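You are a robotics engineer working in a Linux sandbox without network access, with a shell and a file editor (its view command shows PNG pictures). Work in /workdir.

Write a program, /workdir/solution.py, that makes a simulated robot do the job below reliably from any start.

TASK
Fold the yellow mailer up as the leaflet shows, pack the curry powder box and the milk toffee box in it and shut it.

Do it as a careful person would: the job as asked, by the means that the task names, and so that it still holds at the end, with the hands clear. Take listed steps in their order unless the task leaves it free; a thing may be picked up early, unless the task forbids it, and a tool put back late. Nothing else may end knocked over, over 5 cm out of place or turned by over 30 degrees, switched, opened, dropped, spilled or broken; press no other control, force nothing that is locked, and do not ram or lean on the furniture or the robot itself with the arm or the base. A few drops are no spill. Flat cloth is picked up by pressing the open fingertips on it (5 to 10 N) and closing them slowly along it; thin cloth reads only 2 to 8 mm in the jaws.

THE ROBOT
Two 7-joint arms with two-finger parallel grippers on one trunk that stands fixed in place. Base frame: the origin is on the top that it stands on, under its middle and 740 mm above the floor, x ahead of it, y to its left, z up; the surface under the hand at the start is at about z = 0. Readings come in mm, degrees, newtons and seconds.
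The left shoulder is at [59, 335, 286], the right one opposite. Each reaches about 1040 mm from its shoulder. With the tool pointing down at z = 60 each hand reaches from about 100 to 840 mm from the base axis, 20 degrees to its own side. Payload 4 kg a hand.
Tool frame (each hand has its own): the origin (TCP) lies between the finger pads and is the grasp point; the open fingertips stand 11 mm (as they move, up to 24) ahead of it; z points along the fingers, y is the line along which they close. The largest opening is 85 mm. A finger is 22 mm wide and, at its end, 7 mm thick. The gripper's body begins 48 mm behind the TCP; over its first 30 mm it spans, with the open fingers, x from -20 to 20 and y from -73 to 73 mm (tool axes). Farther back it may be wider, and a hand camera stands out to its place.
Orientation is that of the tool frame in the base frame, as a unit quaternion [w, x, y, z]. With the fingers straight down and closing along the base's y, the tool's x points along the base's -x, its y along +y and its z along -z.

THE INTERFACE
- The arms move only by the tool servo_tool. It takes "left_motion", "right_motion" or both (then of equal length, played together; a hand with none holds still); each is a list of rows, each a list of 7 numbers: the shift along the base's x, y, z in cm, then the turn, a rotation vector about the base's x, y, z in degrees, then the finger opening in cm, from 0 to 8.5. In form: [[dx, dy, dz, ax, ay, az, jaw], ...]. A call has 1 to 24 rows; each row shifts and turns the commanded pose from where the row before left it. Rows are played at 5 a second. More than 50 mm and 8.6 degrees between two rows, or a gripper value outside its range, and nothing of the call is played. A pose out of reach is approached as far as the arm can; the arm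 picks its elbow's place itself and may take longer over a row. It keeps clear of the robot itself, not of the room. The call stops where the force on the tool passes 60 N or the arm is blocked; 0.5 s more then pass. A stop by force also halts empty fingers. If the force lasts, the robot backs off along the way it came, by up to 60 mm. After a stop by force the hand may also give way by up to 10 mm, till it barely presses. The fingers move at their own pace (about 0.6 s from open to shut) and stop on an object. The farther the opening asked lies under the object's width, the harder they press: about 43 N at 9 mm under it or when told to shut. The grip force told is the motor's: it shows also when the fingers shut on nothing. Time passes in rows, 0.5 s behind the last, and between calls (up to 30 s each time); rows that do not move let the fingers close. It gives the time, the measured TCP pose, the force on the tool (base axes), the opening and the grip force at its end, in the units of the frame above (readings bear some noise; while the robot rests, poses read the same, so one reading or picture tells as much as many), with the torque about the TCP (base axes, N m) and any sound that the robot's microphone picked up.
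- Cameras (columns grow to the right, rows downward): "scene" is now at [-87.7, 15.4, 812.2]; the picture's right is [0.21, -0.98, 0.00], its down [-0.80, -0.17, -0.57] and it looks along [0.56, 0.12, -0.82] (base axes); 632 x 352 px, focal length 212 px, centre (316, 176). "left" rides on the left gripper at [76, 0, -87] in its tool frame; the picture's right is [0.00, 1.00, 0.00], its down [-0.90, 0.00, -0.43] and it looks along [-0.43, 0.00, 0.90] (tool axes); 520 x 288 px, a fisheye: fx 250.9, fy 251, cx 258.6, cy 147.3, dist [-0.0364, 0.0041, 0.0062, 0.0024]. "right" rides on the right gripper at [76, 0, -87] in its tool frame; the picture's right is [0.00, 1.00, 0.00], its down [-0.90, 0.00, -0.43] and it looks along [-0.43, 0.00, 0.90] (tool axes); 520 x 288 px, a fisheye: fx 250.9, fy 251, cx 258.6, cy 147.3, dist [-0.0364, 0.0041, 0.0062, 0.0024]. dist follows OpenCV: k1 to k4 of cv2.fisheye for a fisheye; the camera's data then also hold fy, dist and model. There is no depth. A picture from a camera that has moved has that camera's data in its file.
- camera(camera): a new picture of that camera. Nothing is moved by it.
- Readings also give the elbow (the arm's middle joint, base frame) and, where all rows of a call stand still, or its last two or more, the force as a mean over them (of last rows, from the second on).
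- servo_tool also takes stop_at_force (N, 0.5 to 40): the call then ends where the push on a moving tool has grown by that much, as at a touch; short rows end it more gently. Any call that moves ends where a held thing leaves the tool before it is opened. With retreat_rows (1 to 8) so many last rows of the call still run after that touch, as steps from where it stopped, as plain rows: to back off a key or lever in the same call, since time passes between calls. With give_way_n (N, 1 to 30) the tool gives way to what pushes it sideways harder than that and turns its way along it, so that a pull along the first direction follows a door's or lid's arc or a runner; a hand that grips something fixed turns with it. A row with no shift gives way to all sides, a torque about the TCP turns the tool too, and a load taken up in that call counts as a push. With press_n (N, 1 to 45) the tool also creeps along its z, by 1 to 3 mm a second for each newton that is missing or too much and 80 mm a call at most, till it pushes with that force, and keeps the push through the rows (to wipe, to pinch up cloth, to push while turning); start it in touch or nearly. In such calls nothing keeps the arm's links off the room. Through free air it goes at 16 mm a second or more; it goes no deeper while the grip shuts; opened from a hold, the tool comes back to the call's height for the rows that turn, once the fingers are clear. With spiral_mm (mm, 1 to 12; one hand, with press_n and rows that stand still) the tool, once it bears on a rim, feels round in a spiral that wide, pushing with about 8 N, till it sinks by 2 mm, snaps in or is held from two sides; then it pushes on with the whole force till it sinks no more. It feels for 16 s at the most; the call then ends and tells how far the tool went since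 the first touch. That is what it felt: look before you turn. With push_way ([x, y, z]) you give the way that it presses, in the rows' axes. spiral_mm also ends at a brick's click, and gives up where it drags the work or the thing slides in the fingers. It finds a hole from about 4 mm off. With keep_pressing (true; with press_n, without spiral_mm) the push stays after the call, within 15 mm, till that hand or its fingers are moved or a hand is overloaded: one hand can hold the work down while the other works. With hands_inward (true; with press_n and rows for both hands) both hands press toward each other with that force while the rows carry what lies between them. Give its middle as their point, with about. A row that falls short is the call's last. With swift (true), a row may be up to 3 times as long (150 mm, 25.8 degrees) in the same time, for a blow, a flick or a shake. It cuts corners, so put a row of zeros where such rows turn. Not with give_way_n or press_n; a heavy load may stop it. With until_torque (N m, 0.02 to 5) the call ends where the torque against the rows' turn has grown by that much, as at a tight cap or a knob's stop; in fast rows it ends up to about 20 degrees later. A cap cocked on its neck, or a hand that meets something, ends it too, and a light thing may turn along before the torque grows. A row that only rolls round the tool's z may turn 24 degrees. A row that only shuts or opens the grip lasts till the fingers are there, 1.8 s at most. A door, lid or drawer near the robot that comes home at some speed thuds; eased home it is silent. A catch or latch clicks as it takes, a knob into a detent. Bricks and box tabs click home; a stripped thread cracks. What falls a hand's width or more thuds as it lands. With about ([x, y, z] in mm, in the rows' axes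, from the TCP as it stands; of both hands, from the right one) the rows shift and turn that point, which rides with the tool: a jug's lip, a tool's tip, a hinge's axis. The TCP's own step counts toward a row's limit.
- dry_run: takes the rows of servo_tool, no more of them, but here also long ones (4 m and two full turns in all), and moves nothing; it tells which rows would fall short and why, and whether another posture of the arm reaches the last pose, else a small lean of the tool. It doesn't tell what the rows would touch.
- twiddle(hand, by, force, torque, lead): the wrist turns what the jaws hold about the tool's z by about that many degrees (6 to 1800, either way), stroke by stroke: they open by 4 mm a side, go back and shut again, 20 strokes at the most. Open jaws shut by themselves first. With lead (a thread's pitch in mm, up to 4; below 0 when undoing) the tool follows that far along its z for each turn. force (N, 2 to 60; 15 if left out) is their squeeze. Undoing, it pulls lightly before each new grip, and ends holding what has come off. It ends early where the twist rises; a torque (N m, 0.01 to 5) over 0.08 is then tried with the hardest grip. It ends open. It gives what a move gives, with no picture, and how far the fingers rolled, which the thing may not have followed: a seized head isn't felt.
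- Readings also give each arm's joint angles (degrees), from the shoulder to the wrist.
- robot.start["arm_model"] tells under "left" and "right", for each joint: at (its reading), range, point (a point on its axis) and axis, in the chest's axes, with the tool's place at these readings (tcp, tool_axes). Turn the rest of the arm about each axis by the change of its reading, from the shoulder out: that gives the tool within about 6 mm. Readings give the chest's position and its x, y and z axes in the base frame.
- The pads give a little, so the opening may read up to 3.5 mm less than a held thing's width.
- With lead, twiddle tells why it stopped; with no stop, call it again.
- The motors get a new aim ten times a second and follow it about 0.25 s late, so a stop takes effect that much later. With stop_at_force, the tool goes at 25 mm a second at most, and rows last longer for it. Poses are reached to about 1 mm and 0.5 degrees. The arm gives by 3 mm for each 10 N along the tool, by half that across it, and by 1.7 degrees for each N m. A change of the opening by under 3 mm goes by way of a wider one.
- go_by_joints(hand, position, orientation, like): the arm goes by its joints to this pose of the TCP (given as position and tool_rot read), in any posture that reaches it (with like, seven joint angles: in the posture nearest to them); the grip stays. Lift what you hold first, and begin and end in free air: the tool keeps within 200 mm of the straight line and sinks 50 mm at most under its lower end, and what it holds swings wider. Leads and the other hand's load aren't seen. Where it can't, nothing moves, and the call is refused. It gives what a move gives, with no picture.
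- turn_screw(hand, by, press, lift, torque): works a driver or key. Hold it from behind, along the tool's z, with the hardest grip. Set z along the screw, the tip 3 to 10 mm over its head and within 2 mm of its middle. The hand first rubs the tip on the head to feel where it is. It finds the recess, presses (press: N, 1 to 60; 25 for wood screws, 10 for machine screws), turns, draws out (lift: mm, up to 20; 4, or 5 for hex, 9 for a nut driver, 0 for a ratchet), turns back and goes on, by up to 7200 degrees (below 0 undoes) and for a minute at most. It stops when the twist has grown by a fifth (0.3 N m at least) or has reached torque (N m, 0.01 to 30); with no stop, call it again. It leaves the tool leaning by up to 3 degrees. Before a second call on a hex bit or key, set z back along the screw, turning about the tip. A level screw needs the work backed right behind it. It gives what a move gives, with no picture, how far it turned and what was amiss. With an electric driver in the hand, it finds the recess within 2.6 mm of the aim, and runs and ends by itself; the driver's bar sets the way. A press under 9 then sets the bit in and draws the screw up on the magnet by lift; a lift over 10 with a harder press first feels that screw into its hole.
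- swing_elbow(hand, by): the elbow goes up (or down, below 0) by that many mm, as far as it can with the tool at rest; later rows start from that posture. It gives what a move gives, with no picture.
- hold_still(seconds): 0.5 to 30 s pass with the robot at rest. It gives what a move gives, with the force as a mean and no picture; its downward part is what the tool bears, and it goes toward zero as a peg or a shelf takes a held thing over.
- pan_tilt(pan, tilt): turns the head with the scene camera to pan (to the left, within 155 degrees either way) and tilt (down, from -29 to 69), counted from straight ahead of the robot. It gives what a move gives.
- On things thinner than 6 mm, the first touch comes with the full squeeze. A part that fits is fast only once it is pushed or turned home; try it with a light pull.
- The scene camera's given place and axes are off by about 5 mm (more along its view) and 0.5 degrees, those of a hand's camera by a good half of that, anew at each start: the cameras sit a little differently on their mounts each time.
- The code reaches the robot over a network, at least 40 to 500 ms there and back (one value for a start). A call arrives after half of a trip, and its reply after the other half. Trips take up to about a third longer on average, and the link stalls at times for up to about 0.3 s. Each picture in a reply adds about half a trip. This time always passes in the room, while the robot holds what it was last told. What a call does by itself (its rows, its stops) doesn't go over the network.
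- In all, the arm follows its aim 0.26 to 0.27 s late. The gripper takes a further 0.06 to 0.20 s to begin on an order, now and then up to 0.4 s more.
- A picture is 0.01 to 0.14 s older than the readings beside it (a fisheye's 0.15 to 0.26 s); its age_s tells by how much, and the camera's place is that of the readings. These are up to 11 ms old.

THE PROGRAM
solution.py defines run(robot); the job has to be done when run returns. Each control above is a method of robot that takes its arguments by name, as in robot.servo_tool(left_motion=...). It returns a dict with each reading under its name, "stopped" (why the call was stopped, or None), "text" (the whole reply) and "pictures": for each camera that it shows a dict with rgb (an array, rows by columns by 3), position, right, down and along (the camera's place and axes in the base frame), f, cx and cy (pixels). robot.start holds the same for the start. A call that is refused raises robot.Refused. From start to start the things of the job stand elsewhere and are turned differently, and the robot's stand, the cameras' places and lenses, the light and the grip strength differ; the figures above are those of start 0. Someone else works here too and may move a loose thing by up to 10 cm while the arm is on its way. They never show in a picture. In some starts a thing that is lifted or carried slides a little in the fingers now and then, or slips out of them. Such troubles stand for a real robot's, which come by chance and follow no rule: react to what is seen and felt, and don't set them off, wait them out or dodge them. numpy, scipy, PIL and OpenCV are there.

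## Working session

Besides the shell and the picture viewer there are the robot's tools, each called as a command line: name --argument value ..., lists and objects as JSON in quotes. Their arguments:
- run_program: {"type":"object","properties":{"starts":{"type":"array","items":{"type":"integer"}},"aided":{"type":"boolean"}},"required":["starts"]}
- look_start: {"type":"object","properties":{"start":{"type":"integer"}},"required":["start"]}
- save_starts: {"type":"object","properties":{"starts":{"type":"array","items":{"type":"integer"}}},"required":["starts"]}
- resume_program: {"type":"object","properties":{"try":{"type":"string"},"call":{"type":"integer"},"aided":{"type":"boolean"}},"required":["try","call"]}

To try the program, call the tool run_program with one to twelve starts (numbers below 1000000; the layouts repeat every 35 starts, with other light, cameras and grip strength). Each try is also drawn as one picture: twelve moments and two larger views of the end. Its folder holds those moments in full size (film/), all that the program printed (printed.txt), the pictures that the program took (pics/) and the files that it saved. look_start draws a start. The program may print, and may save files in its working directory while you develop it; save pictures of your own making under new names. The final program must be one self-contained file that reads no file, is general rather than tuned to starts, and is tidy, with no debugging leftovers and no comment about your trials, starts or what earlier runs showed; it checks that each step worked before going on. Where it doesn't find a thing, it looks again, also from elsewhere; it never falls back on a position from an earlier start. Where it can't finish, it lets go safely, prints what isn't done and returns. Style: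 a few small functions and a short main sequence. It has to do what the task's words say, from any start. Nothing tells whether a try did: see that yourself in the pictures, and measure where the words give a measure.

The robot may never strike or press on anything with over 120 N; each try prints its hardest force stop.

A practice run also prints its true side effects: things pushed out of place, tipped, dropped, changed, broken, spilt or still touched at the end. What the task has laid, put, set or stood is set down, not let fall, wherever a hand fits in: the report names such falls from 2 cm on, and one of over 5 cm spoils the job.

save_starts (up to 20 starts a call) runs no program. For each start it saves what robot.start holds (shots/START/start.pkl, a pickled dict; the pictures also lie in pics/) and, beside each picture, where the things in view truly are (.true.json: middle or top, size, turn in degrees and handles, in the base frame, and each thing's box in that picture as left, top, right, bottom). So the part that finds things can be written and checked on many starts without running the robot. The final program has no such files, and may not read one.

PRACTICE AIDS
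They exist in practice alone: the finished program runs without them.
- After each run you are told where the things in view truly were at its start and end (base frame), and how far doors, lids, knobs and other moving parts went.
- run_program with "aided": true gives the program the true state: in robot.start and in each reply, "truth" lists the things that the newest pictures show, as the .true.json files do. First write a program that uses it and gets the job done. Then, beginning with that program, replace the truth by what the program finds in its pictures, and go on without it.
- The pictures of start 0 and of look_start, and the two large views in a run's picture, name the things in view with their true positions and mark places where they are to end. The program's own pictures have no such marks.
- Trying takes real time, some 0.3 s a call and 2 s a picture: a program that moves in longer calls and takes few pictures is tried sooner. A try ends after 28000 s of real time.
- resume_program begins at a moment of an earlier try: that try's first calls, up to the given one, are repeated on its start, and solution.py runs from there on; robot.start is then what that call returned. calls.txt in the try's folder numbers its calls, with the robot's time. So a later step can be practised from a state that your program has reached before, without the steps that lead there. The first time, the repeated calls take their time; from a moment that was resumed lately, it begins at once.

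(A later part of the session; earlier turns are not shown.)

```bash
cd /workdir; cat src/p6_steps.py
```

```text
# ---------------------------------------------------------------- the folds
# Each step has a layout (its scenes, and the points that the card sweeps through) and a function that does it.


def swept(folds, *changes):
    return np.unique(np.concatenate([card_rim({**folds, **change}) for change in ({}, *changes)]).round(), axis=0)


def with_jaw(pose, jaw):
    """The pose with another opening and the TCP where it is."""
    tcp, R = tcp_of(pose)
    return np.r_[tcp + tip_ahead(jaw) * R[:, 2], pose[3:6], jaw]


def behind_wall(angle, toward):
    """y and z of a fingertip that pushes the front (toward -1) or back wall to this angle."""
    y, z = spun(vec(48, -8), angle) if angle < 150 else spun(vec(52, -5), angle)
    return toward * (51.5 + y), HALF + z


def base_hold(s, folds, x, y=-8, *changes):
    standing = np.concatenate([card_balls({**folds, **change}) for change in ({}, *changes)])
    return stroke(s, [at(x, y, 3)], ANY_WAY, (30, 30), avoid=standing, presses=True)


def hold_down(hand, hold):
    """Pin the card to the table, then see where it has come to lie."""
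    hand.travel(hold[0] + 14 * UP)
    if not hand.touch(30):
        raise Trouble('the card was not felt under the fingers')
    for force in (15, 30):
        hand.pin(force)
    if hand.job.look(hand.other) > 40:
        raise Trouble('the mailer has moved')


def pinch_front(hand, pose):
    """Take the front wall between the fingers; pose is where they are with the wall upright."""
    astride = with_jaw(pose, 50) + at(0, -40 * np.cos(np.radians(hand.job.folds['front'])), 0)
    hand.travel(astride + 45 * UP)
    hand.move(astride, *[pose] * 3)
    hand.check_grip('the front wall')
    hand.busy, hand.job.folds['front'] = True, 88


def pry(hand, start, outward, force, radius, height):
    """Raise a flat flap on an arc: shut fingers push against its cut edge and lift it by friction."""
    hand.travel(start + 7 * UP)
    if hand.touch(11) or hand.force()[2] > 2:
        hand.shift(np.clip((hand.force()[2] - 4) / 4, -1.2, 2) * Z)
    else:
        hand.move(start)
    floor = hand.pose()[2]
    for _ in range(9):
        missing = force - hand.force() @ (outward - 0.4 * Z)
        if missing < force / 5:
            break
        hand.shift(-outward * np.clip(missing / 2.4, 0.7, 3.5))
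    else:
        raise Trouble('the edge of the card was not felt')
    for i in range(24):
        risen = hand.pose()[2] - floor
        angle = np.arcsin(min(1, (risen + 3) / radius)) * (i > 0)
        out, up = np.cos(angle) * outward + np.sin(angle) * Z, np.cos(angle) * Z - np.sin(angle) * outward
        if risen > height or i > 1 and hand.force() @ out < 1:
            break
        hand.shift(6 * up - out * np.clip((force - hand.force() @ out) / 3, -2, 3) * (i > 0))
    hand.shift(30 * outward + 7 * Z)
    if risen < 0.6 * height:
        raise Trouble('the edge of the card slipped off the fingers')


def front_layout(s, folds):
    edge = stroke(s, [at(25, -131, 1, camera=90), at(25, -90, 45, camera=90)], (0, 180))
    push = [at(25, -130, 6, 0, -20), at(25, -112, 8, 0, -20)]
    push += [at(25, *behind_wall(a, -1), 0, -20 if a < 60 else -10) for a in (35, 55, 80, 105, 125, 138, 148, 156, 164, 175)]
    hold = stroke(s, [at(-10, 22, 3, 0, 10)], ANY_WAY, (30, 30), presses=True)
    return [Scene(hold, [edge, stroke(s, push, (0, 180), (30, 10))])], swept(folds, {'front': 90})


def fold_front(job, s, hand, hold, edge, push):
    hold_down(hand.other, hold)
    if job.folds['front'] < 20:
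        pry(hand, edge[0], -Y, 16, 61.5, 40)
        job.folds['front'] = 29
    hand.travel(push[0])
    hand.move(*push[1:], *[push[-1]] * 20, step=10)
    hand.shift(vec(0, -30, 55))
    job.folds.update({'front': 86, ('front ear', 1): -35, ('front ear', -1): -35})


def lid_layout(s, folds):
    edge = stroke(s, [at(0, 284, 1, camera=90), at(0, 250, 90, camera=90)], (0, 180))
    scoop = [at(0, y, z, 0, 25, jaw=50) for y, z in ((257, 16), (239, 16), (223, 38), (199, 75), (162, 113))]
    pull = stroke(s, scoop + [at(0, 172, 105, 0, 25), at(0, 55, 172, 0, 5)], (0, 180), (10, 0))
    states = [{'back': 15, 'lid': 36}, {'back': 45, 'lid': 20}, {'back': 82, 'lid': 12}]
    return [Scene(base_hold(s, folds, 55, 8, states[2]), [edge, pull])], swept(folds, *states)


def lift_lid(job, s, hand, hold, edge, pull):
    """Get the lid's far edge between the fingers and pull it up, keeping it taut so that the back wall follows."""
    hold_down(hand.other, hold)
    if job.folds['back'] + job.folds['lid'] < 6:
        pry(hand, edge[0], Y, 12, 140, 85)
        job.folds['lid'] = 8
    hand.travel(pull[0])
    hand.move(*pull[1:5], *[pull[5]] * 4, step=12)
    hand.check_grip('the lid')
    pose, hinge = pull[5].copy(), vec(51.5, HALF)
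    radius, angle = norm(pose[1:3] - hinge), bearing(pose[1:3] - hinge)
    while angle < 88 and radius < 210:
        tension = -hand.force()[1:] @ heading(angle)
        radius += np.clip((10 - tension) / 3, -2, 4 if tension < 3 else 2)
        angle += 3 if tension < 6 else 6
        pose[1:3], pose[4] = hinge + radius * heading(angle), min(25, 98 - angle)
        hand.move(pose, step=8)
    hand.grip(30)
    hand.shift(vec(0, 20, 45))
    job.folds.update(back=34, lid=16)


def back_layout(s, folds):
    states = [{'back': angle} for angle in (60, 85, 115, 135, 150)]
    push = [at(35, y, z, 0, 25) for y, z in ((250, 14), (140, 14), (115, 20))]
    push += [at(35, *behind_wall(a, 1), 0, 25 if a < 100 else 15) for a in (55, 70, 90, 110, 125, 135, 143, 149, 156, 166)]
    hold = base_hold(s, folds, 138, -30, *states)
    return [Scene(hold, [stroke(s, push, (0, 90, 180), (30, 10))])], swept(folds, *states)


def fold_back(job, s, hand, hold, push):
    hold_down(hand.other, hold)
    hand.travel(push[0])
    hand.move(push[1], step=25)
    hand.move(*push[2:], *[push[-1]] * 20, step=10)
    hand.move(push[6], push[3], push[3] + at(0, 60, 20))
    job.folds.update(back=77, lid=16)


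def ear_layout(ear, folds):
    name, s = ear
    if name == 'front ear':
        path = [at(122, -108, 25, 0, -25), at(122, -62, 25, 0, -25), at(117, -40, 25, 0, -25), at(105, -25, 25, 0, -20),
                at(91, -21, 25, 0, -12), at(75, -24, 26), at(60, -36, 27)]
        push = stroke(s, np.array(path) + at(0, 0, 0, camera=270), give=(10, 0), avoid=card_balls(folds, LID))
    else:
        behind = np.interp(folds['back'], (60, 85), (102, 84)) - min(0, folds[ear] + 10) * 0.7
        path = [at(130, behind, 25, 28, -6, 55), at(124, 68, 25, 26, -16, 50), at(112, 42, 25, 17, -21, 25),
                at(92, 28, 25, 5, -22), at(70, 32, 25, 0, -23), at(57, 48, 25, 0, -24)]
        push = stroke(s, np.array(path) + at(0, 0, 0, camera=270), give=(10, 5), avoid=card_balls(folds, LID))
    return [Scene(base_hold(s, folds, -35), [push])], swept(folds, {'back': 55}, {'back': 90})


def fold_ear(job, ear, hand, hold, push):
    hold_down(hand.other, hold)
    hand.travel(push[0])
    hand.move(*push[1:], step=10)
    hand.shift(vec(0, 20 if ear[0] == 'front ear' else -15, 0))
    hand.shift(vec(10 * ear[1], 0, 55))
    job.folds[ear] = 80


def on_flap(outer, inner):
    """The pose of a pinch on the inner wall of side +1, with the walls' directions at these angles to the table."""
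    x, z = (88.3, HALF) + 61.1 * heading(outer) + 6.6 * heading(0.38 * outer + 0.62 * inner) \
        + (28 - 0.6 * min(15, outer)) * heading(inner)
    return at(x, -5, z, 90 - inner, 0, 270)


def side_layout(s, folds):
    edge = stroke(s, [at(233, -25, 1), at(207, -25, 48)], (0, 180))
    scoop = [at(x, -5, z, 25, 0, 270, 50) for x, z in ((212, 16), (186, 16), (167, 34))]
    lift = [on_flap(a, np.interp(a, (3, 45, 87), (65, 80, 100))) for a in (3, 15, 30, 45, 60, 72, 80, 87)]
    states = [{('outer', s): angle, ('inner', s): 25} for angle in (10, 45, 90)]
    return [Scene(base_hold(s, folds, -35), [edge, stroke(s, scoop + lift)])], swept(folds, *states)


def raise_side(job, s, hand, hold, edge, lift):
    hold_down(hand.other, hold)
    if job.folds['inner', s] < 9:
        pry(hand, edge[0], s * X, 8, 63, 46)
        job.folds['inner', s] = 13
    hand.travel(lift[0])
    hand.move(*lift[1:3], step=10)
    hand.grip(0, 4)
    hand.check_grip('the side flap')
    hand.move(*lift[3:], lift[-3], step=10)
    hand.grip(30)
    hand.shift(40 * Z)
    job.folds.update({('outer', s): 42, ('inner', s): 18})


def straddling(x, z, jaw, lean):
    """The pose astride side +1 that has the tip of the inner finger at x and z."""
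    dx, dz = (jaw / 2 + 3.5) * heading(-lean)
    return at(x + dx, -3, z + dz, lean, -6, 270, jaw)


def locked(folds, s):
    return folds['outer', s] > 80 and folds['top', s] + folds['inner', s] > 165


def roll_layout(s, folds):
    outer = min(45, folds['outer', s])
    x, _, z = on_panel({**folds, ('outer', 1): outer, ('top', 1): 0, ('inner', 1): 18}, ('inner', 1), 215, 0)
    under = [(x + 20, z - 24), (88.3, HALF) + 97 * heading(outer + 10), (135, 87)]
    over = [straddling(x, z, 55, min(25, z - 25)) for x, z in (*under, (108, 98), (72, 107), (58, 98), (51, 83))]
    if folds['top', s] + folds['inner', s] > 60:  # the inner wall has curled over, so the outer finger stands the wall up
        over = [straddling(x, z, 85, 25) for x, z in ((68, 135), (68, 82), (40, 82), (14, 82))]
    over += [straddling(*p) for p in ((50, 72, 50, 25), (52, 62, 42, 20), (53, 52, 38, 14), (56, 44, 35, 7), (62, 35, 29, 0))]
    lock = [at(80, 10, 33, 0, -20, 270, 32), *(at(x, 26, 28, 0, -37, 270, jaw) for x, jaw in ((80, 32), (83, 22), (85, 14)))]
    strokes = [stroke(s, over), stroke(s, lock)]
    points = swept(folds, {('outer', s): 90})
    if locked(folds, -s):
        return [Scene(base_hold(s, folds, -35), strokes)], points
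    return [Scene(ear_grip(s, folds, 'back'), strokes), Scene(ear_grip(s, folds, 'front'), [])], points


def ear_grip(s, folds, wall):
    """The stroke that takes the far ear of the front or back wall by its end, and turns the wall upright with it."""
    toward = 1 if wall == 'back' else -1
    poses = []
    for angle in np.linspace(folds[wall], 90, 4):
        y, z = spun(vec(2, 40), angle)
        poses.append(at(-85, toward * (51.5 + y), HALF + z, 0, -3, 270))
    astride = with_jaw(poses[0], 36) + at(-6, 0, 0)
    return stroke(s, [astride + 65 * UP, astride, *poses])


def stand_wall(hand, grip):
    hand.travel(grip[0])
    hand.move(grip[1], with_jaw(grip[2], 15) + (grip[1] - grip[2]) * at(0.3, 0, 0), *[grip[2]] * 4, step=15)
    hand.check_grip('the ear')
    hand.move(*grip[3:], step=4)


def brace(job, hand, back_grip, front_grip):
    """Get both walls upright, or their ears would stand too high, and hold the box down by the back wall's far ear."""
    if job.folds['front'] < 83:
        stand_wall(hand, front_grip)
        job.folds['front'] = 86
        job.let_go()
    stand_wall(hand, back_grip)
    hand.pin(18)
    job.folds['back'] = 88
    job.look(hand.other)
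    if min(job.folds['front'], job.folds['back']) < 78:
        raise Trouble('the walls did not come upright')


def roll_side(job, s, hand, hold, over, lock, front_grip=None):
    """Roll the inner wall over the ears, then squeeze the double wall and press on it till the tab drops in."""
    if front_grip is None:
        hold_down(hand.other, hold)
    else:
        brace(job, hand.other, hold, front_grip)
    hand.travel(over[0])
    hand.move(*over[1:3], step=15)
    job.folds.update({('outer', s): 51, ('top', s): 30, ('inner', s): 75})
    if hand.move(*over[3:], step=8, stop_at_force=25):
        raise Trouble('the inner wall jammed')
    hand.move(*lock)
    hand.grip(4)
    hand.grip(12)
    hand.touch(20, 8)
    for turn_number, jaw in enumerate((12, 3, 11, 3, 11, 7, 13, 3, 8, 14, 3, 11)):
        hand.press(25 + turn_number, jaw, 6)
        if 'click' in job.reading['text']:
            break
    hand.shift(5 * Z)
    hand.grip(24)
    hand.shift(vec(0, -40, 70))
    job.folds.update({('outer', s): 90, ('top', s): 82, ('inner', s): 97, ('front ear', s): 90, ('back ear', s): 90})


def on_panel(folds, name, x, y, z=0):
    """Where a point of the flat blank is with these folds."""
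    R, shift = panel_frames(folds)[name]
    return R @ vec(x, y, z) + shift


def front_hold(s, folds):
    return stroke(s, [at(-45, -51.5, 40, -15)], (0, 180), (20, 0), avoid=card_balls(folds, LID))


def wing_layout(s, folds):
    path = [at(*on_panel({**folds, ('wing', 1): angle}, ('wing', 1), 110, 140, -12), *20 * heading(90 - angle),
               np.clip(90 - angle, -75, 30)) for angle in (-20, 10, 35, 60, 85, 110, 135, 155, 168)]
    push = stroke(s, path, (-30, 0, 30), (10, 5), avoid=card_balls(folds, LID[:2]))
    return [Scene(front_hold(s, folds), [push])], swept(folds)


def bend_wing(job, s, hand, hold, push):
    pinch_front(hand.other, hold[0])
    job.look(hand)
    hand.travel(push[0])
    hand.move(*push[1:], step=10)
    hand.grip(0, 15)
    hand.move(*push[-2:2:-1], step=10)
    hand.shift(vec(15 * s, 0, 80))
    job.folds['wing', s] = 88


def tuck_layout(s, folds):
    def pinch(lid, tuck, grip):
        state = {**folds, 'lid': lid, 'tuck': tuck}
        R = panel_frames(state)['tuck'][0] @ turn(90 * X) @ grip
        return pose_of(on_panel(state, 'tuck', 0, 237) - tip_ahead(0) * R[:, 2], R, 0)

    rest, swung = folds['lid'], 60 - folds['back']
    states = [*np.linspace((rest, folds['tuck']), (swung, 95), 7), (swung + 15, 75), (rest - 5, 55)]
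    grips = [(aside, camera) for aside in (-30, -15, 0, 15, 30) for camera in (0, 180)]
    ways = np.array([[pinch(*state, turn(aside * Y) @ turn(camera * Z)) for state in states] for aside, camera in grips])
    ways[..., 5] = np.unwrap(ways[..., 5], period=360)
    bend = Stroke(ways, [aside ** 2 / 10 for aside, _ in grips])
    return [Scene(front_hold(s, folds), [bend])], swept(folds, {'lid': swung})


def bend_tuck(job, s, hand, hold, bend):
    pinch_front(hand.other, hold[0])
    job.look(hand)
    hand.travel(with_jaw(backed(bend[0], 45), 40))
    hand.move(with_jaw(bend[0], 40), *[bend[0]] * 4)
    hand.check_grip('the tuck flap')
    hand.move(*bend[1:], step=10)
    hand.grip(30)
    hand.move(backed(hand.target(), 50))
    job.folds.update(tuck=53, lid=job.folds['lid'] - 10)


def backed(pose, by):
    """The pose drawn back along the fingers."""
    return pose - np.r_[by * tool_axes(pose)[2], 0, 0, 0, 0]


def over_ridge(back, rise, tuck, on_lid, on_tuck, loose=0):
    """The pose with one fingertip on the lid and one on the tuck flap, so far from their crease."""
    state = dict.fromkeys(CREASES, 0.0) | {'back': back, 'lid': 180 - rise - back, 'tuck': tuck}
    rear, front = on_panel(state, 'lid', 0, 212 - on_lid, -HALF - loose), on_panel(state, 'tuck', 0, 212 + on_tuck, -HALF)
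    return at(*(rear + front) / 2, 0, -bearing((rear - front)[1:]), 0, norm(rear - front))


# While the lid comes down: its rise, the tuck flap's fold, and how far from their crease the fingers are on each.
SHUTTING = vec((7, 95, 58, 8), (14, 103, 58, 20), (20, 110, 57, 30), (26, 116, 55, 36), (32, 119, 52, 38), (39, 119, 46, 38),
               (50, 113, 36, 39), (65, 97, 24, 40), (78, 80, 14, 42))


def shut_layout(s, folds):
    rise = 180 - folds['back'] - folds['lid']
    tuck, on_lid, on_tuck = (np.interp(rise, SHUTTING[:, 0], column) for column in SHUTTING.T[1:])
    path = [over_ridge(folds['back'], rise, min(tuck, folds['tuck'] + 10), min(on_lid, 30), on_tuck, 8),
            over_ridge(folds['back'], rise, tuck, on_lid, on_tuck)]
    path += [over_ridge(90, *key) for key in SHUTTING[::-1] if key[0] < rise - 3]
    close = stroke(s, [backed(path[0], 45)] + path, (0, 180), (10, 0))
    stop = stroke(s, [at(0, 66, 14, 0, 30)], ANY_WAY, (40, 20), avoid=card_balls(folds))
    return [Scene(stop, [close, stroke(s, [at(0, -25, 80)], ANY_WAY, (20, 20))])], swept(folds)


def shut_lid(job, s, hand, stop, close, press):
    """With one hand behind the box, bring the lid down with one finger while the other keeps the tuck flap folded."""
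    hand.other.travel(stop[0] + at(0, 20, 10))
    hand.other.move(stop[0] - at(0, 3, 0), step=5)
    hand.other.busy = True
    job.look(hand)
    hand.travel(close[0])
    job.folds.update(back=90, lid=90, tuck=88)
    if hand.move(*close[1:], step=8, stop_at_force=15):
        raise Trouble('the lid jammed')
    hand.touch(10, 10)
    hand.grip(hand.jaw, 24)
    hand.shift(20 * Z)
    hand.travel(press[0])
    hand.touch(25, 12)
    hand.grip(0, 24)
    hand.shift(30 * Z)
```

```bash
cd /workdir; cat src/p7_job.py src/p8_main.py
```

```text
# ---------------------------------------------------------------- the goods

CONTENTS = np.array([(x, y, 8, 20) for x in range(-60, 61, 24) for y in (-26, 0, 26)])  # as balls


def round_good(place):
    """Points that cover a good lying at place."""
    return placed(place, [(x, y, 0) for x in (-44, 0, 44) for y in (-26, 26)])


def pick_stroke(good, place, card, upright):
    """The ways to take a good lying at place, in the base frame; askew or leaning ones cost more."""
    options = [(turned, askew, lean, aside) for turned in (0, 180)
               for askew in ((0,) if upright else range(-24, 25, 8))
               for lean in ((0,) if upright else range(-50, 51, 10)) for aside in ((0,) if upright else (-6, 0, 6))]
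    poses = [at(0, 0, 2 + 5 * upright + abs(lean) / 6 + abs(aside) / 2, *spun(vec(lean, aside), askew), turned + askew, good.width)
             for turned, askew, lean, aside in options]
    ways = [[with_jaw(pose, 85), with_jaw(pose, 85) + 70 * UP] for pose in poses]
    cost = [askew ** 2 / 3 + lean ** 2 / 15 + aside ** 2 * 3 for _, askew, lean, aside in options]
    return Stroke(placed(place, ways), cost, card)


def best_pick(job, good, place, upright=False, hands=HANDS):
    """The cost, the hand and the pose, in the base frame, of the best way to take a good lying at place."""
    ways = pick_stroke(good, place, placed(job.place, card_balls(job.folds)), upright)
    options = [(ways.best(job.room, hand, ORIGIN, PARKED[OTHER[hand]]), hand) for hand in hands]
    (cost, _, way, _), hand = min(options, key=lambda option: option[0][0])
    return cost, job.hands[hand], with_jaw(way[0], good.width)


def holds_good(hand, good):
    return abs(hand.read('opening') - good.width) < 6


def pick_up(job, good, upright=False):
    """Take a good and lift it just off the table. Gives the hand and its pose, in the base frame, at the grasp."""
    for _ in range(5):
        cost, hand, pose = best_pick(job, good, job.goods[good], upright)
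        if cost > TOO_TIGHT:
            raise Trouble(f'the {good.name} is out of reach')
        hand.travel(placed(inverse(job.place), with_jaw(pose, 85) + 70 * UP))
        if job.find_good(good, hand) > 15:
            continue
        pose = best_pick(job, good, job.goods[good], upright, [hand.name])[2]
        local = placed(inverse(job.place), pose)
        hand.travel(with_jaw(local, 85) + 30 * UP)
        hand.move(with_jaw(local, 85), step=10, stop_at_force=10)
        if hand.pose()[2] < with_jaw(local, 85)[2] + 3:
            hand.grip(good.width - 12, 5)
            hand.shift(12 * Z)
            if holds_good(hand, good):
                hand.loaded = True
                return hand, pose
            hand.touch(12)
            hand.grip(85)
        hand.shift(50 * Z)
    raise Trouble(f'the {good.name} could not be picked up')


def release(hand, good, depth):
    """Open the fingers a little and draw them up."""
    hand.grip(good.width + 7, 4)
    hand.loaded = False
    hand.shift(depth * Z)


def check_held(job, hand, good):
    if not holds_good(hand, good):
        hand.loaded = False
        job.goods[good] = hand.measured()[[0, 1, 5]]
        hand.shift(40 * Z)
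        job.find_good(good, hand)
        raise Trouble(f'the {good.name} slipped out of the fingers')


def free_spot(job, hand, good, pose, zone):
    """The pose, in the base frame, of a spot clear of the zone that a straight, low way leads to."""
    room, spots = job.room, GROUND[::3, ::3].reshape(-1, 3)
    spots = spots[(np.minimum(lookup(room.inside, spots), lookup(room.from_things, spots)) > 65) & (norm(spots - pose[:3]) < 600)]
    standing = placed(job.place, card_balls(job.folds)[:, :3] * (1, 1, 0))[:-1]
    others = [np.r_[place[:2] + 25 * heading(way), 0] for other, place in job.goods.items() if other != good for way in ANY_WAY]
    standing = cKDTree(np.r_[standing, np.reshape(others, (-1, 3)), [(9999, 0, 0)]])
    lines = pose[:3] * (1, 1, 0) + (spots - pose[:3] * (1, 1, 0))[:, None] * np.linspace(0, 1, 12)[:, None]
    tight = np.minimum(standing.query(lines)[0] - 60, np.minimum(lookup(room.inside, lines), lookup(room.from_things, lines)) - 40)
    apart = np.minimum(cKDTree(zone * (1, 1, 0)).query(spots)[0], standing.query(spots)[0])
    cost = norm(spots[:, :2] - pose[:2]) / 4 + np.maximum(0, 160 - apart) + shortage(apart - 85)
    cost += shortage(tight - tight[:, :1].clip(max=15) + 15).max(-1)
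    few, turns = np.argsort(cost)[:150], np.arange(-90, 91, 30)
    there = placed(np.c_[np.zeros((7, 2)), turns], pose * (0, 0, 1, 1, 1, 1, 1))[:, None] + np.pad(spots[few], ((0, 0), (0, 4)))
    _, slack, twist = clearance(room, hand.name, np.linspace(pose, there, 5)[1:])
    cost = cost[few] + np.abs(turns)[:, None] / 3 + shortage(np.minimum(slack, 150 - np.abs(np.unwrap(twist, period=360, axis=0)))).max(0)
    upright = [there * (1, 1, 1, 0, 0, 1, 1) + at(0, 0, 0, camera=camera) for camera in (0, 180)]
    cost += shortage(np.max([clearance(room, name, poses)[1] for name in HANDS for poses in upright], 0) - 10)
    return there[np.unravel_index(cost.argmin(), cost.shape)]


def put_aside(job, good, zone):
    """Move a good, just over the table, to a spot clear of the zone where a hand can take it straight from above."""
    hand, pose = pick_up(job, good)
    there = free_spot(job, hand, good, pose, zone)
    hand.move(placed(inverse(job.place), np.r_[there[:6], hand.jaw]) + 12 * UP, step=25)
    check_held(job, hand, good)
    hand.touch(18, 4)
    job.goods[good] = there[[0, 1, 5]]
    release(hand, good, 45)


def pack_layout(good, folds):
    """The goods lie side by side, clear of where the wings come down; the hand leans to keep off the side wall."""
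    lower = stroke(good.side, [at(35, 1, z, -15, 0, 270, good.width) for z in (92, 16)])
    return [Scene(None, [lower])], swept(folds)


def lower_into_box(hand, floor):
    """Lower a held good to the floor; where one end meets a wall, move away from that and try again."""
    for _ in range(6):
        hand.touch(hand.pose()[2] - floor + 6, 3)
        if hand.pose()[2] < floor + 12:
            return True
        torque = placed((0, 0, -hand.job.place[2]), hand.read('ft_torque'))
        hand.shift(8 * Z)
        hand.shift(-3 * np.sign(torque[0]) * Y)
    return False


def pack_good(job, good, hand, place):
    """Set a good down across the box and against its back, so that the tuck flap finds room."""
    hand = pick_up(job, good, upright=True)[0]
    hand.travel(np.r_[place[0, :6], hand.jaw])
    check_held(job, hand, good)
    if not lower_into_box(hand, place[1, 2]):
        raise Trouble(f'the {good.name} did not go into the box')
    hand.move(hand.target() + at(0, 0, 1.5), hand.target() + at(0, 6, 1.5), step=3)
    job.goods[good] = hand.measured()[[0, 1, 5]]
    release(hand, good, 85)
    job.view(hand)
    job.find_good(good, hand)
    if (np.abs(placed(inverse(job.place), job.goods[good])[:2]) > (65, 20)).any():
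        raise Trouble(f'the {good.name} is not in the box')
    del job.goods[good]
    job.packed = True


# ---------------------------------------------------------------- the job

Step = namedtuple('Step', 'name layout act parts')
EARS = [(name, s) for name in ('front ear', 'back ear') for s in SIDES]


def next_step(folds, goods):
    """The first step of the leaflet that is still to do, with the parts that need it."""
    def wall_down(wall):
        return folds[wall] < 55 and max(folds[f'{wall} ear', s] for s in SIDES) < 45

    loose = [s for s in SIDES if not locked(folds, s)]
    steps = (
        Step('folding the front wall', front_layout, fold_front, SIDES if wall_down('front') else ()),
        Step('lifting the lid', lid_layout, lift_lid, SIDES if folds['back'] < 22 else ()),
        Step('folding the back wall', back_layout, fold_back, SIDES if wall_down('back') else ()),
        Step('folding an ear', ear_layout, fold_ear, [ear for ear in EARS if folds[ear] < 62 and folds['outer', ear[1]] < 15]),
        Step('locking a side', roll_layout, roll_side, [s for s in loose if folds['outer', s] >= 15]),
        Step('raising a side', side_layout, raise_side, loose),
        Step('packing', pack_layout, pack_good, list(goods)[:1]),
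        Step('bending a wing', wing_layout, bend_wing, [s for s in SIDES if folds['wing', s] < 80]),
        Step('bending the tuck flap', tuck_layout, bend_tuck, SIDES if folds['tuck'] < 35 else ()),
        Step('shutting the lid', shut_layout, shut_lid, [1] if folds['back'] + folds['lid'] < 172 else ()))
    return next((step for step in steps if step.parts), None)


class Job:
    """The robot, and what is known of the room, the mailer and the goods."""

    def __init__(self, robot):
        self.robot, self.reading = robot, robot.start
        self.place, self.folds, self.goods = ORIGIN, dict.fromkeys(CREASES, 0.0), {}
        self.packed = False  # something lies in the box
        everywhere = np.ones(GROUND.shape[:2], bool)
        self.room = Room(everywhere, TALL * everywhere)
        self.hands, self.eyes = {name: Hand(self, name) for name in HANDS}, Eyes()

    def picture(self, camera):
        taken = with_colours(self.robot.camera(camera=camera)['pictures'][camera], camera)
        balls = [hand.balls() for hand in self.hands.values()]
        if self.packed:
            balls.append(placed(self.place, CONTENTS))
        return with_robot(mounted(taken, self.eyes.mounts), np.concatenate(balls))

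    def look_round(self):
        pictures = []
        for pan in (-55, 55, 0):
            self.robot.pan_tilt(pan=pan, tilt=58)
            pictures.append(self.picture('scene'))
        return pictures + [self.picture(hand) for hand in HANDS]

    def nearest_hand(self):
        return min(self.hands.values(), key=lambda hand: norm(SHOULDER[hand.name][:2] - self.place[:2]))

    def survey(self):
        """Map the room and find the mailer and the goods."""
        pictures = [self.picture('scene')]
        self.park()
        pictures += self.look_round()
        self.place = search(pictures, np.zeros(3 + len(CREASES)), 2000)[:3]
        self.room = map_room(pictures, placed(self.place, card_points(self.folds)))
        self.look(self.nearest_hand())
        pictures = [mounted(picture, self.eyes.mounts) for picture in pictures]
        self.goods = {good: self.hunt(good, pictures) for good in GOODS}
        self.room = map_room(pictures, np.concatenate([placed(self.place, card_points(self.folds)), *map(round_good, self.goods.values())]))

    def hunt(self, good, pictures):
        """Find a good anywhere on the table; if the pictures don't show it, look again with the arms elsewhere."""
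        bearings = []
        for hand in (None, *self.hands.values(), *self.hands.values()):
            if hand:
                self.view(hand, bearings, 270)
                bearings.append(hand.pose()[5])
                pictures = self.look_round()
            scores, places = map(np.array, zip(*(locate_good(good, picture, vec(400, 0), 800) for picture in pictures)))
            scores *= lookup(self.room.inside, places) > -20
            votes = (norm(places[:, None, :2] - places[:, :2]) < 50) @ scores ** 2 + scores / 100
            if votes.max() > 0.25:
                return places[votes.argmax()]
        raise Trouble(f'the {good.name} was not found')

    def find_good(self, good, hand):
        """Look for a good with a hand's camera, else all round. Gives how far it is from where it was thought to be."""
        expected = self.goods[good]
        score, self.goods[good] = locate_good(good, self.picture(hand.name), expected, 250)
        if score > 0.5:
            return norm(self.goods[good][:2] - expected[:2])
        self.park()
        self.goods[good] = self.hunt(good, self.look_round())
        return np.inf

    def view(self, hand, unlike=(), height=195):
        """Bring a hand's camera over the mailer, if possible at another bearing than these."""
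        if not hand.other.busy:  # the mailer may have shifted, so stay above all of it
            height = max(height, card_rim(self.folds)[:, 2].max() + 22)
        ways = stroke(1, [at(0, 0, 0, 0, -15, jaw=85)], ANY_WAY, (40, 30))
        x, _, z = tool_axes(ways.ways[:, 0])
        poses = ways.ways[:, 0] + np.pad(vec(0, 10, 20) + (height - 20) * z / z[:, 2:], ((0, 0), (0, 4)))
        cost = ways.cost + view_cost(self.folds, poses[:, :3] + 76 * x - 98 * z)
        cost += sum(4 * np.maximum(0, 110 - np.abs(wrap(poses[:, 5] - other))) for other in unlike)
        if not hand.other.busy:
            hand.other.park()
        views = Stroke(poses[:, None], cost, card_balls(self.folds))
        hand.travel(views.best(self.room, hand.name, self.place, hand.other.balls())[2][0])

    def look(self, hand):
        """See where the mailer lies and how it is folded. Doubts and surprises call for more views."""
        expected, pictures, bearings = np.r_[self.place, list(self.folds.values())], [], []
        least = 1 if hand.other.busy else 3 if hand.name not in self.eyes.tried else 2 if self.folds['front'] > 10 else 1
        for count in range(1, 6):
            self.view(hand, bearings)
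            bearings.append(hand.pose()[5])
            pictures += [self.picture(camera) for camera in (hand.name, 'scene')[:1 if pictures else 2]]
            if count < least:
                continue
            fit = self.eyes.find(pictures, expected, thorough=not hand.other.busy)
            surprise = np.abs(fit.state - expected)[3:].max() > 20
            if fit.share() > GOOD_SHARE - 0.04 * (count - 1) - 0.1 * hand.other.busy and not (surprise and count == 1):
                break
            if fit.share() > 0.4:
                self.place = fit.state[:3]
            else:
                pictures = []
        else:
            raise Trouble('the mailer was not recognised')
        self.eyes.learn(fit)
        self.eyes.tried |= {hand.name} if count >= 3 else set()
        self.place, self.folds = fit.state[:3], dict(zip(CREASES, fit.state[3:]))
        return norm(fit.state[:2] - expected[:2]) + 2 * abs(fit.state[2] - expected[2])

    def park(self):
        for hand in self.hands.values():
            hand.park()

    def drag(self, hand, hold, start, goal):
        """Drag the flat blank under two fingertips."""
        start, goal = placed(inverse(self.place), placed([start, goal], hold))
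        lead = (goal - start) * FLAT_SLIP / 2
        hand.travel(start - lead + 14 * UP)
        hand.touch(30)
        hand.press(12, rows=2)
        hand.move(goal + lead + (hand.pose()[2] - goal[2]) * UP, step=10, press_n=12, push_way=DOWN)

    def slide(self, path):
        """Move the mailer along the first part of path, as far as one hold allows."""
        flat, turning = self.folds['front'] <= 50, abs(path[1, 2] - path[0, 2]) > 4
        holds = mover(self.folds, turning)
        if flat:
            path = path[:max(2, (np.abs(path[:5, 2] - path[0, 2]).cumsum() < 9).sum())]
        cost = np.array([[holds.own_cost(self.room, hand, place)[0] for place in path] for hand in HANDS])
        cost = np.maximum.accumulate(cost, 1)[:, 1:] - 100 * np.arange(len(path) - 1)[:, None]
        index, last, way = np.unravel_index(cost.argmin(), cost.shape)
        hand, hold, path = self.hands[HANDS[index]], holds.ways[way, 0], path[:last + 2]
        if flat:
            self.drag(hand, hold, path[0], path[-1])
        else:
            pinch_front(hand, hold)
            hand.move(*placed(inverse(self.place), placed(path[1:], hold)), step=20)
            hand.grip(50)
        self.place, hand.busy = path[-1], False
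        hand.shift(50 * Z)
        self.look(hand)

    def clear_goods(self, zone):
        for good, place in list(self.goods.items()):
            if norm(zone[:, :2] - place[:2]).min() < 80:
                put_aside(self, good, zone)

    def workers(self, step):
        """The hands that may do a step. A good to be packed is first brought to where one can take it from above."""
        if step.act is not pack_good:
            return HANDS
        good = step.parts[0]
        if best_pick(self, good, self.goods[good], upright=True)[0] > 200:
            put_aside(self, good, placed(self.place, card_rim(self.folds)))
        return [best_pick(self, good, self.goods[good], upright=True)[1].name]

    def settle(self, step, failed_at):
        """Bring the mailer to where a part of the step can be worked on. Gives that part, the hand and its poses."""
        layouts = {part: step.layout(part, self.folds) for part in step.parts}
        _, goal, part, worker = find_station(self.room, self.place, self.folds, layouts, self.workers(step), failed_at)
        points = layouts[part][1]

        def judge(place):
            cost, ways = arrange(self.room, step.layout(part, self.folds)[0], worker, place)
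            return cost + shortage(card_slack(self.room, place[None], points)[0]), ways

        best, ways = judge(goal)
        needed = placed(goal, np.r_[points, np.concatenate(ways)[:, :3]])
        for _ in range(25):
            off = norm(goal[:2] - self.place[:2]) + 2 * abs(wrap(goal[2] - self.place[2]))
            cost, ways = judge(self.place)
            if off < 15 or off < 45 and cost < best + MOVE_COST:
                self.clear_goods(needed)
                return part, self.hands[worker], ways
            path, rim = find_path(self.room, self.place, goal, self.folds), card_rim(self.folds)
            self.clear_goods(np.concatenate([needed, *(placed(place, rim[rim[:, 2] < 30]) for place in path)]))
            self.slide(path)
        raise Trouble('the mailer would not move to where there is room')

    def let_go(self):
        """Take the hands off the card; a good that is still held is set down beside the box."""
        for hand in self.hands.values():
            if hand.loaded:
                self.put_back(hand)
            hand.let_go()

    def put_back(self, hand):
        good = min(self.goods, key=lambda good: abs(good.width - hand.read('opening')))
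        pose = best_pick(self, good, self.goods[good], hands=[hand.name])[2]
        hand.shift(max(0, 90 - hand.pose()[2]) * Z)
        hand.go(np.r_[pose[:6], hand.jaw] + 30 * UP)
        hand.touch(36, 4)
        release(hand, good, 45)

    def attempt(self, step, failed_at):
        """Do a step on one of its parts, and look at the outcome."""
        hand = self.nearest_hand()
        try:
            part, hand, ways = self.settle(step, failed_at)
            if hand.name not in self.eyes.tried:
                self.look(hand)
            step.act(self, part, hand, *ways)
        except (Trouble, self.robot.Refused) as trouble:
            print(f'{step.name}: {trouble}')
        self.let_go()
        self.look(hand)

    def work(self):
        """Go through the steps; one that is not seen to have worked is done again, if need be at another place."""
        failed_at = {}
        while step := next_step(self.folds, self.goods):
            failures = failed_at.setdefault((step.name, *step.parts), [])
            if len(failures) == 5:
                raise Trouble(f'{step.name} did not work')
            self.attempt(step, failures)
            failures.append(self.place)


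def run(robot):
    job = Job(robot)
    try:
        job.survey()
        job.work()
    except (Trouble, robot.Refused) as trouble:
        print('Not finished:', trouble)
    try:
        job.let_go()
        job.park()
    except (Trouble, robot.Refused) as trouble:
        print('The hands are not parked:', trouble)
```

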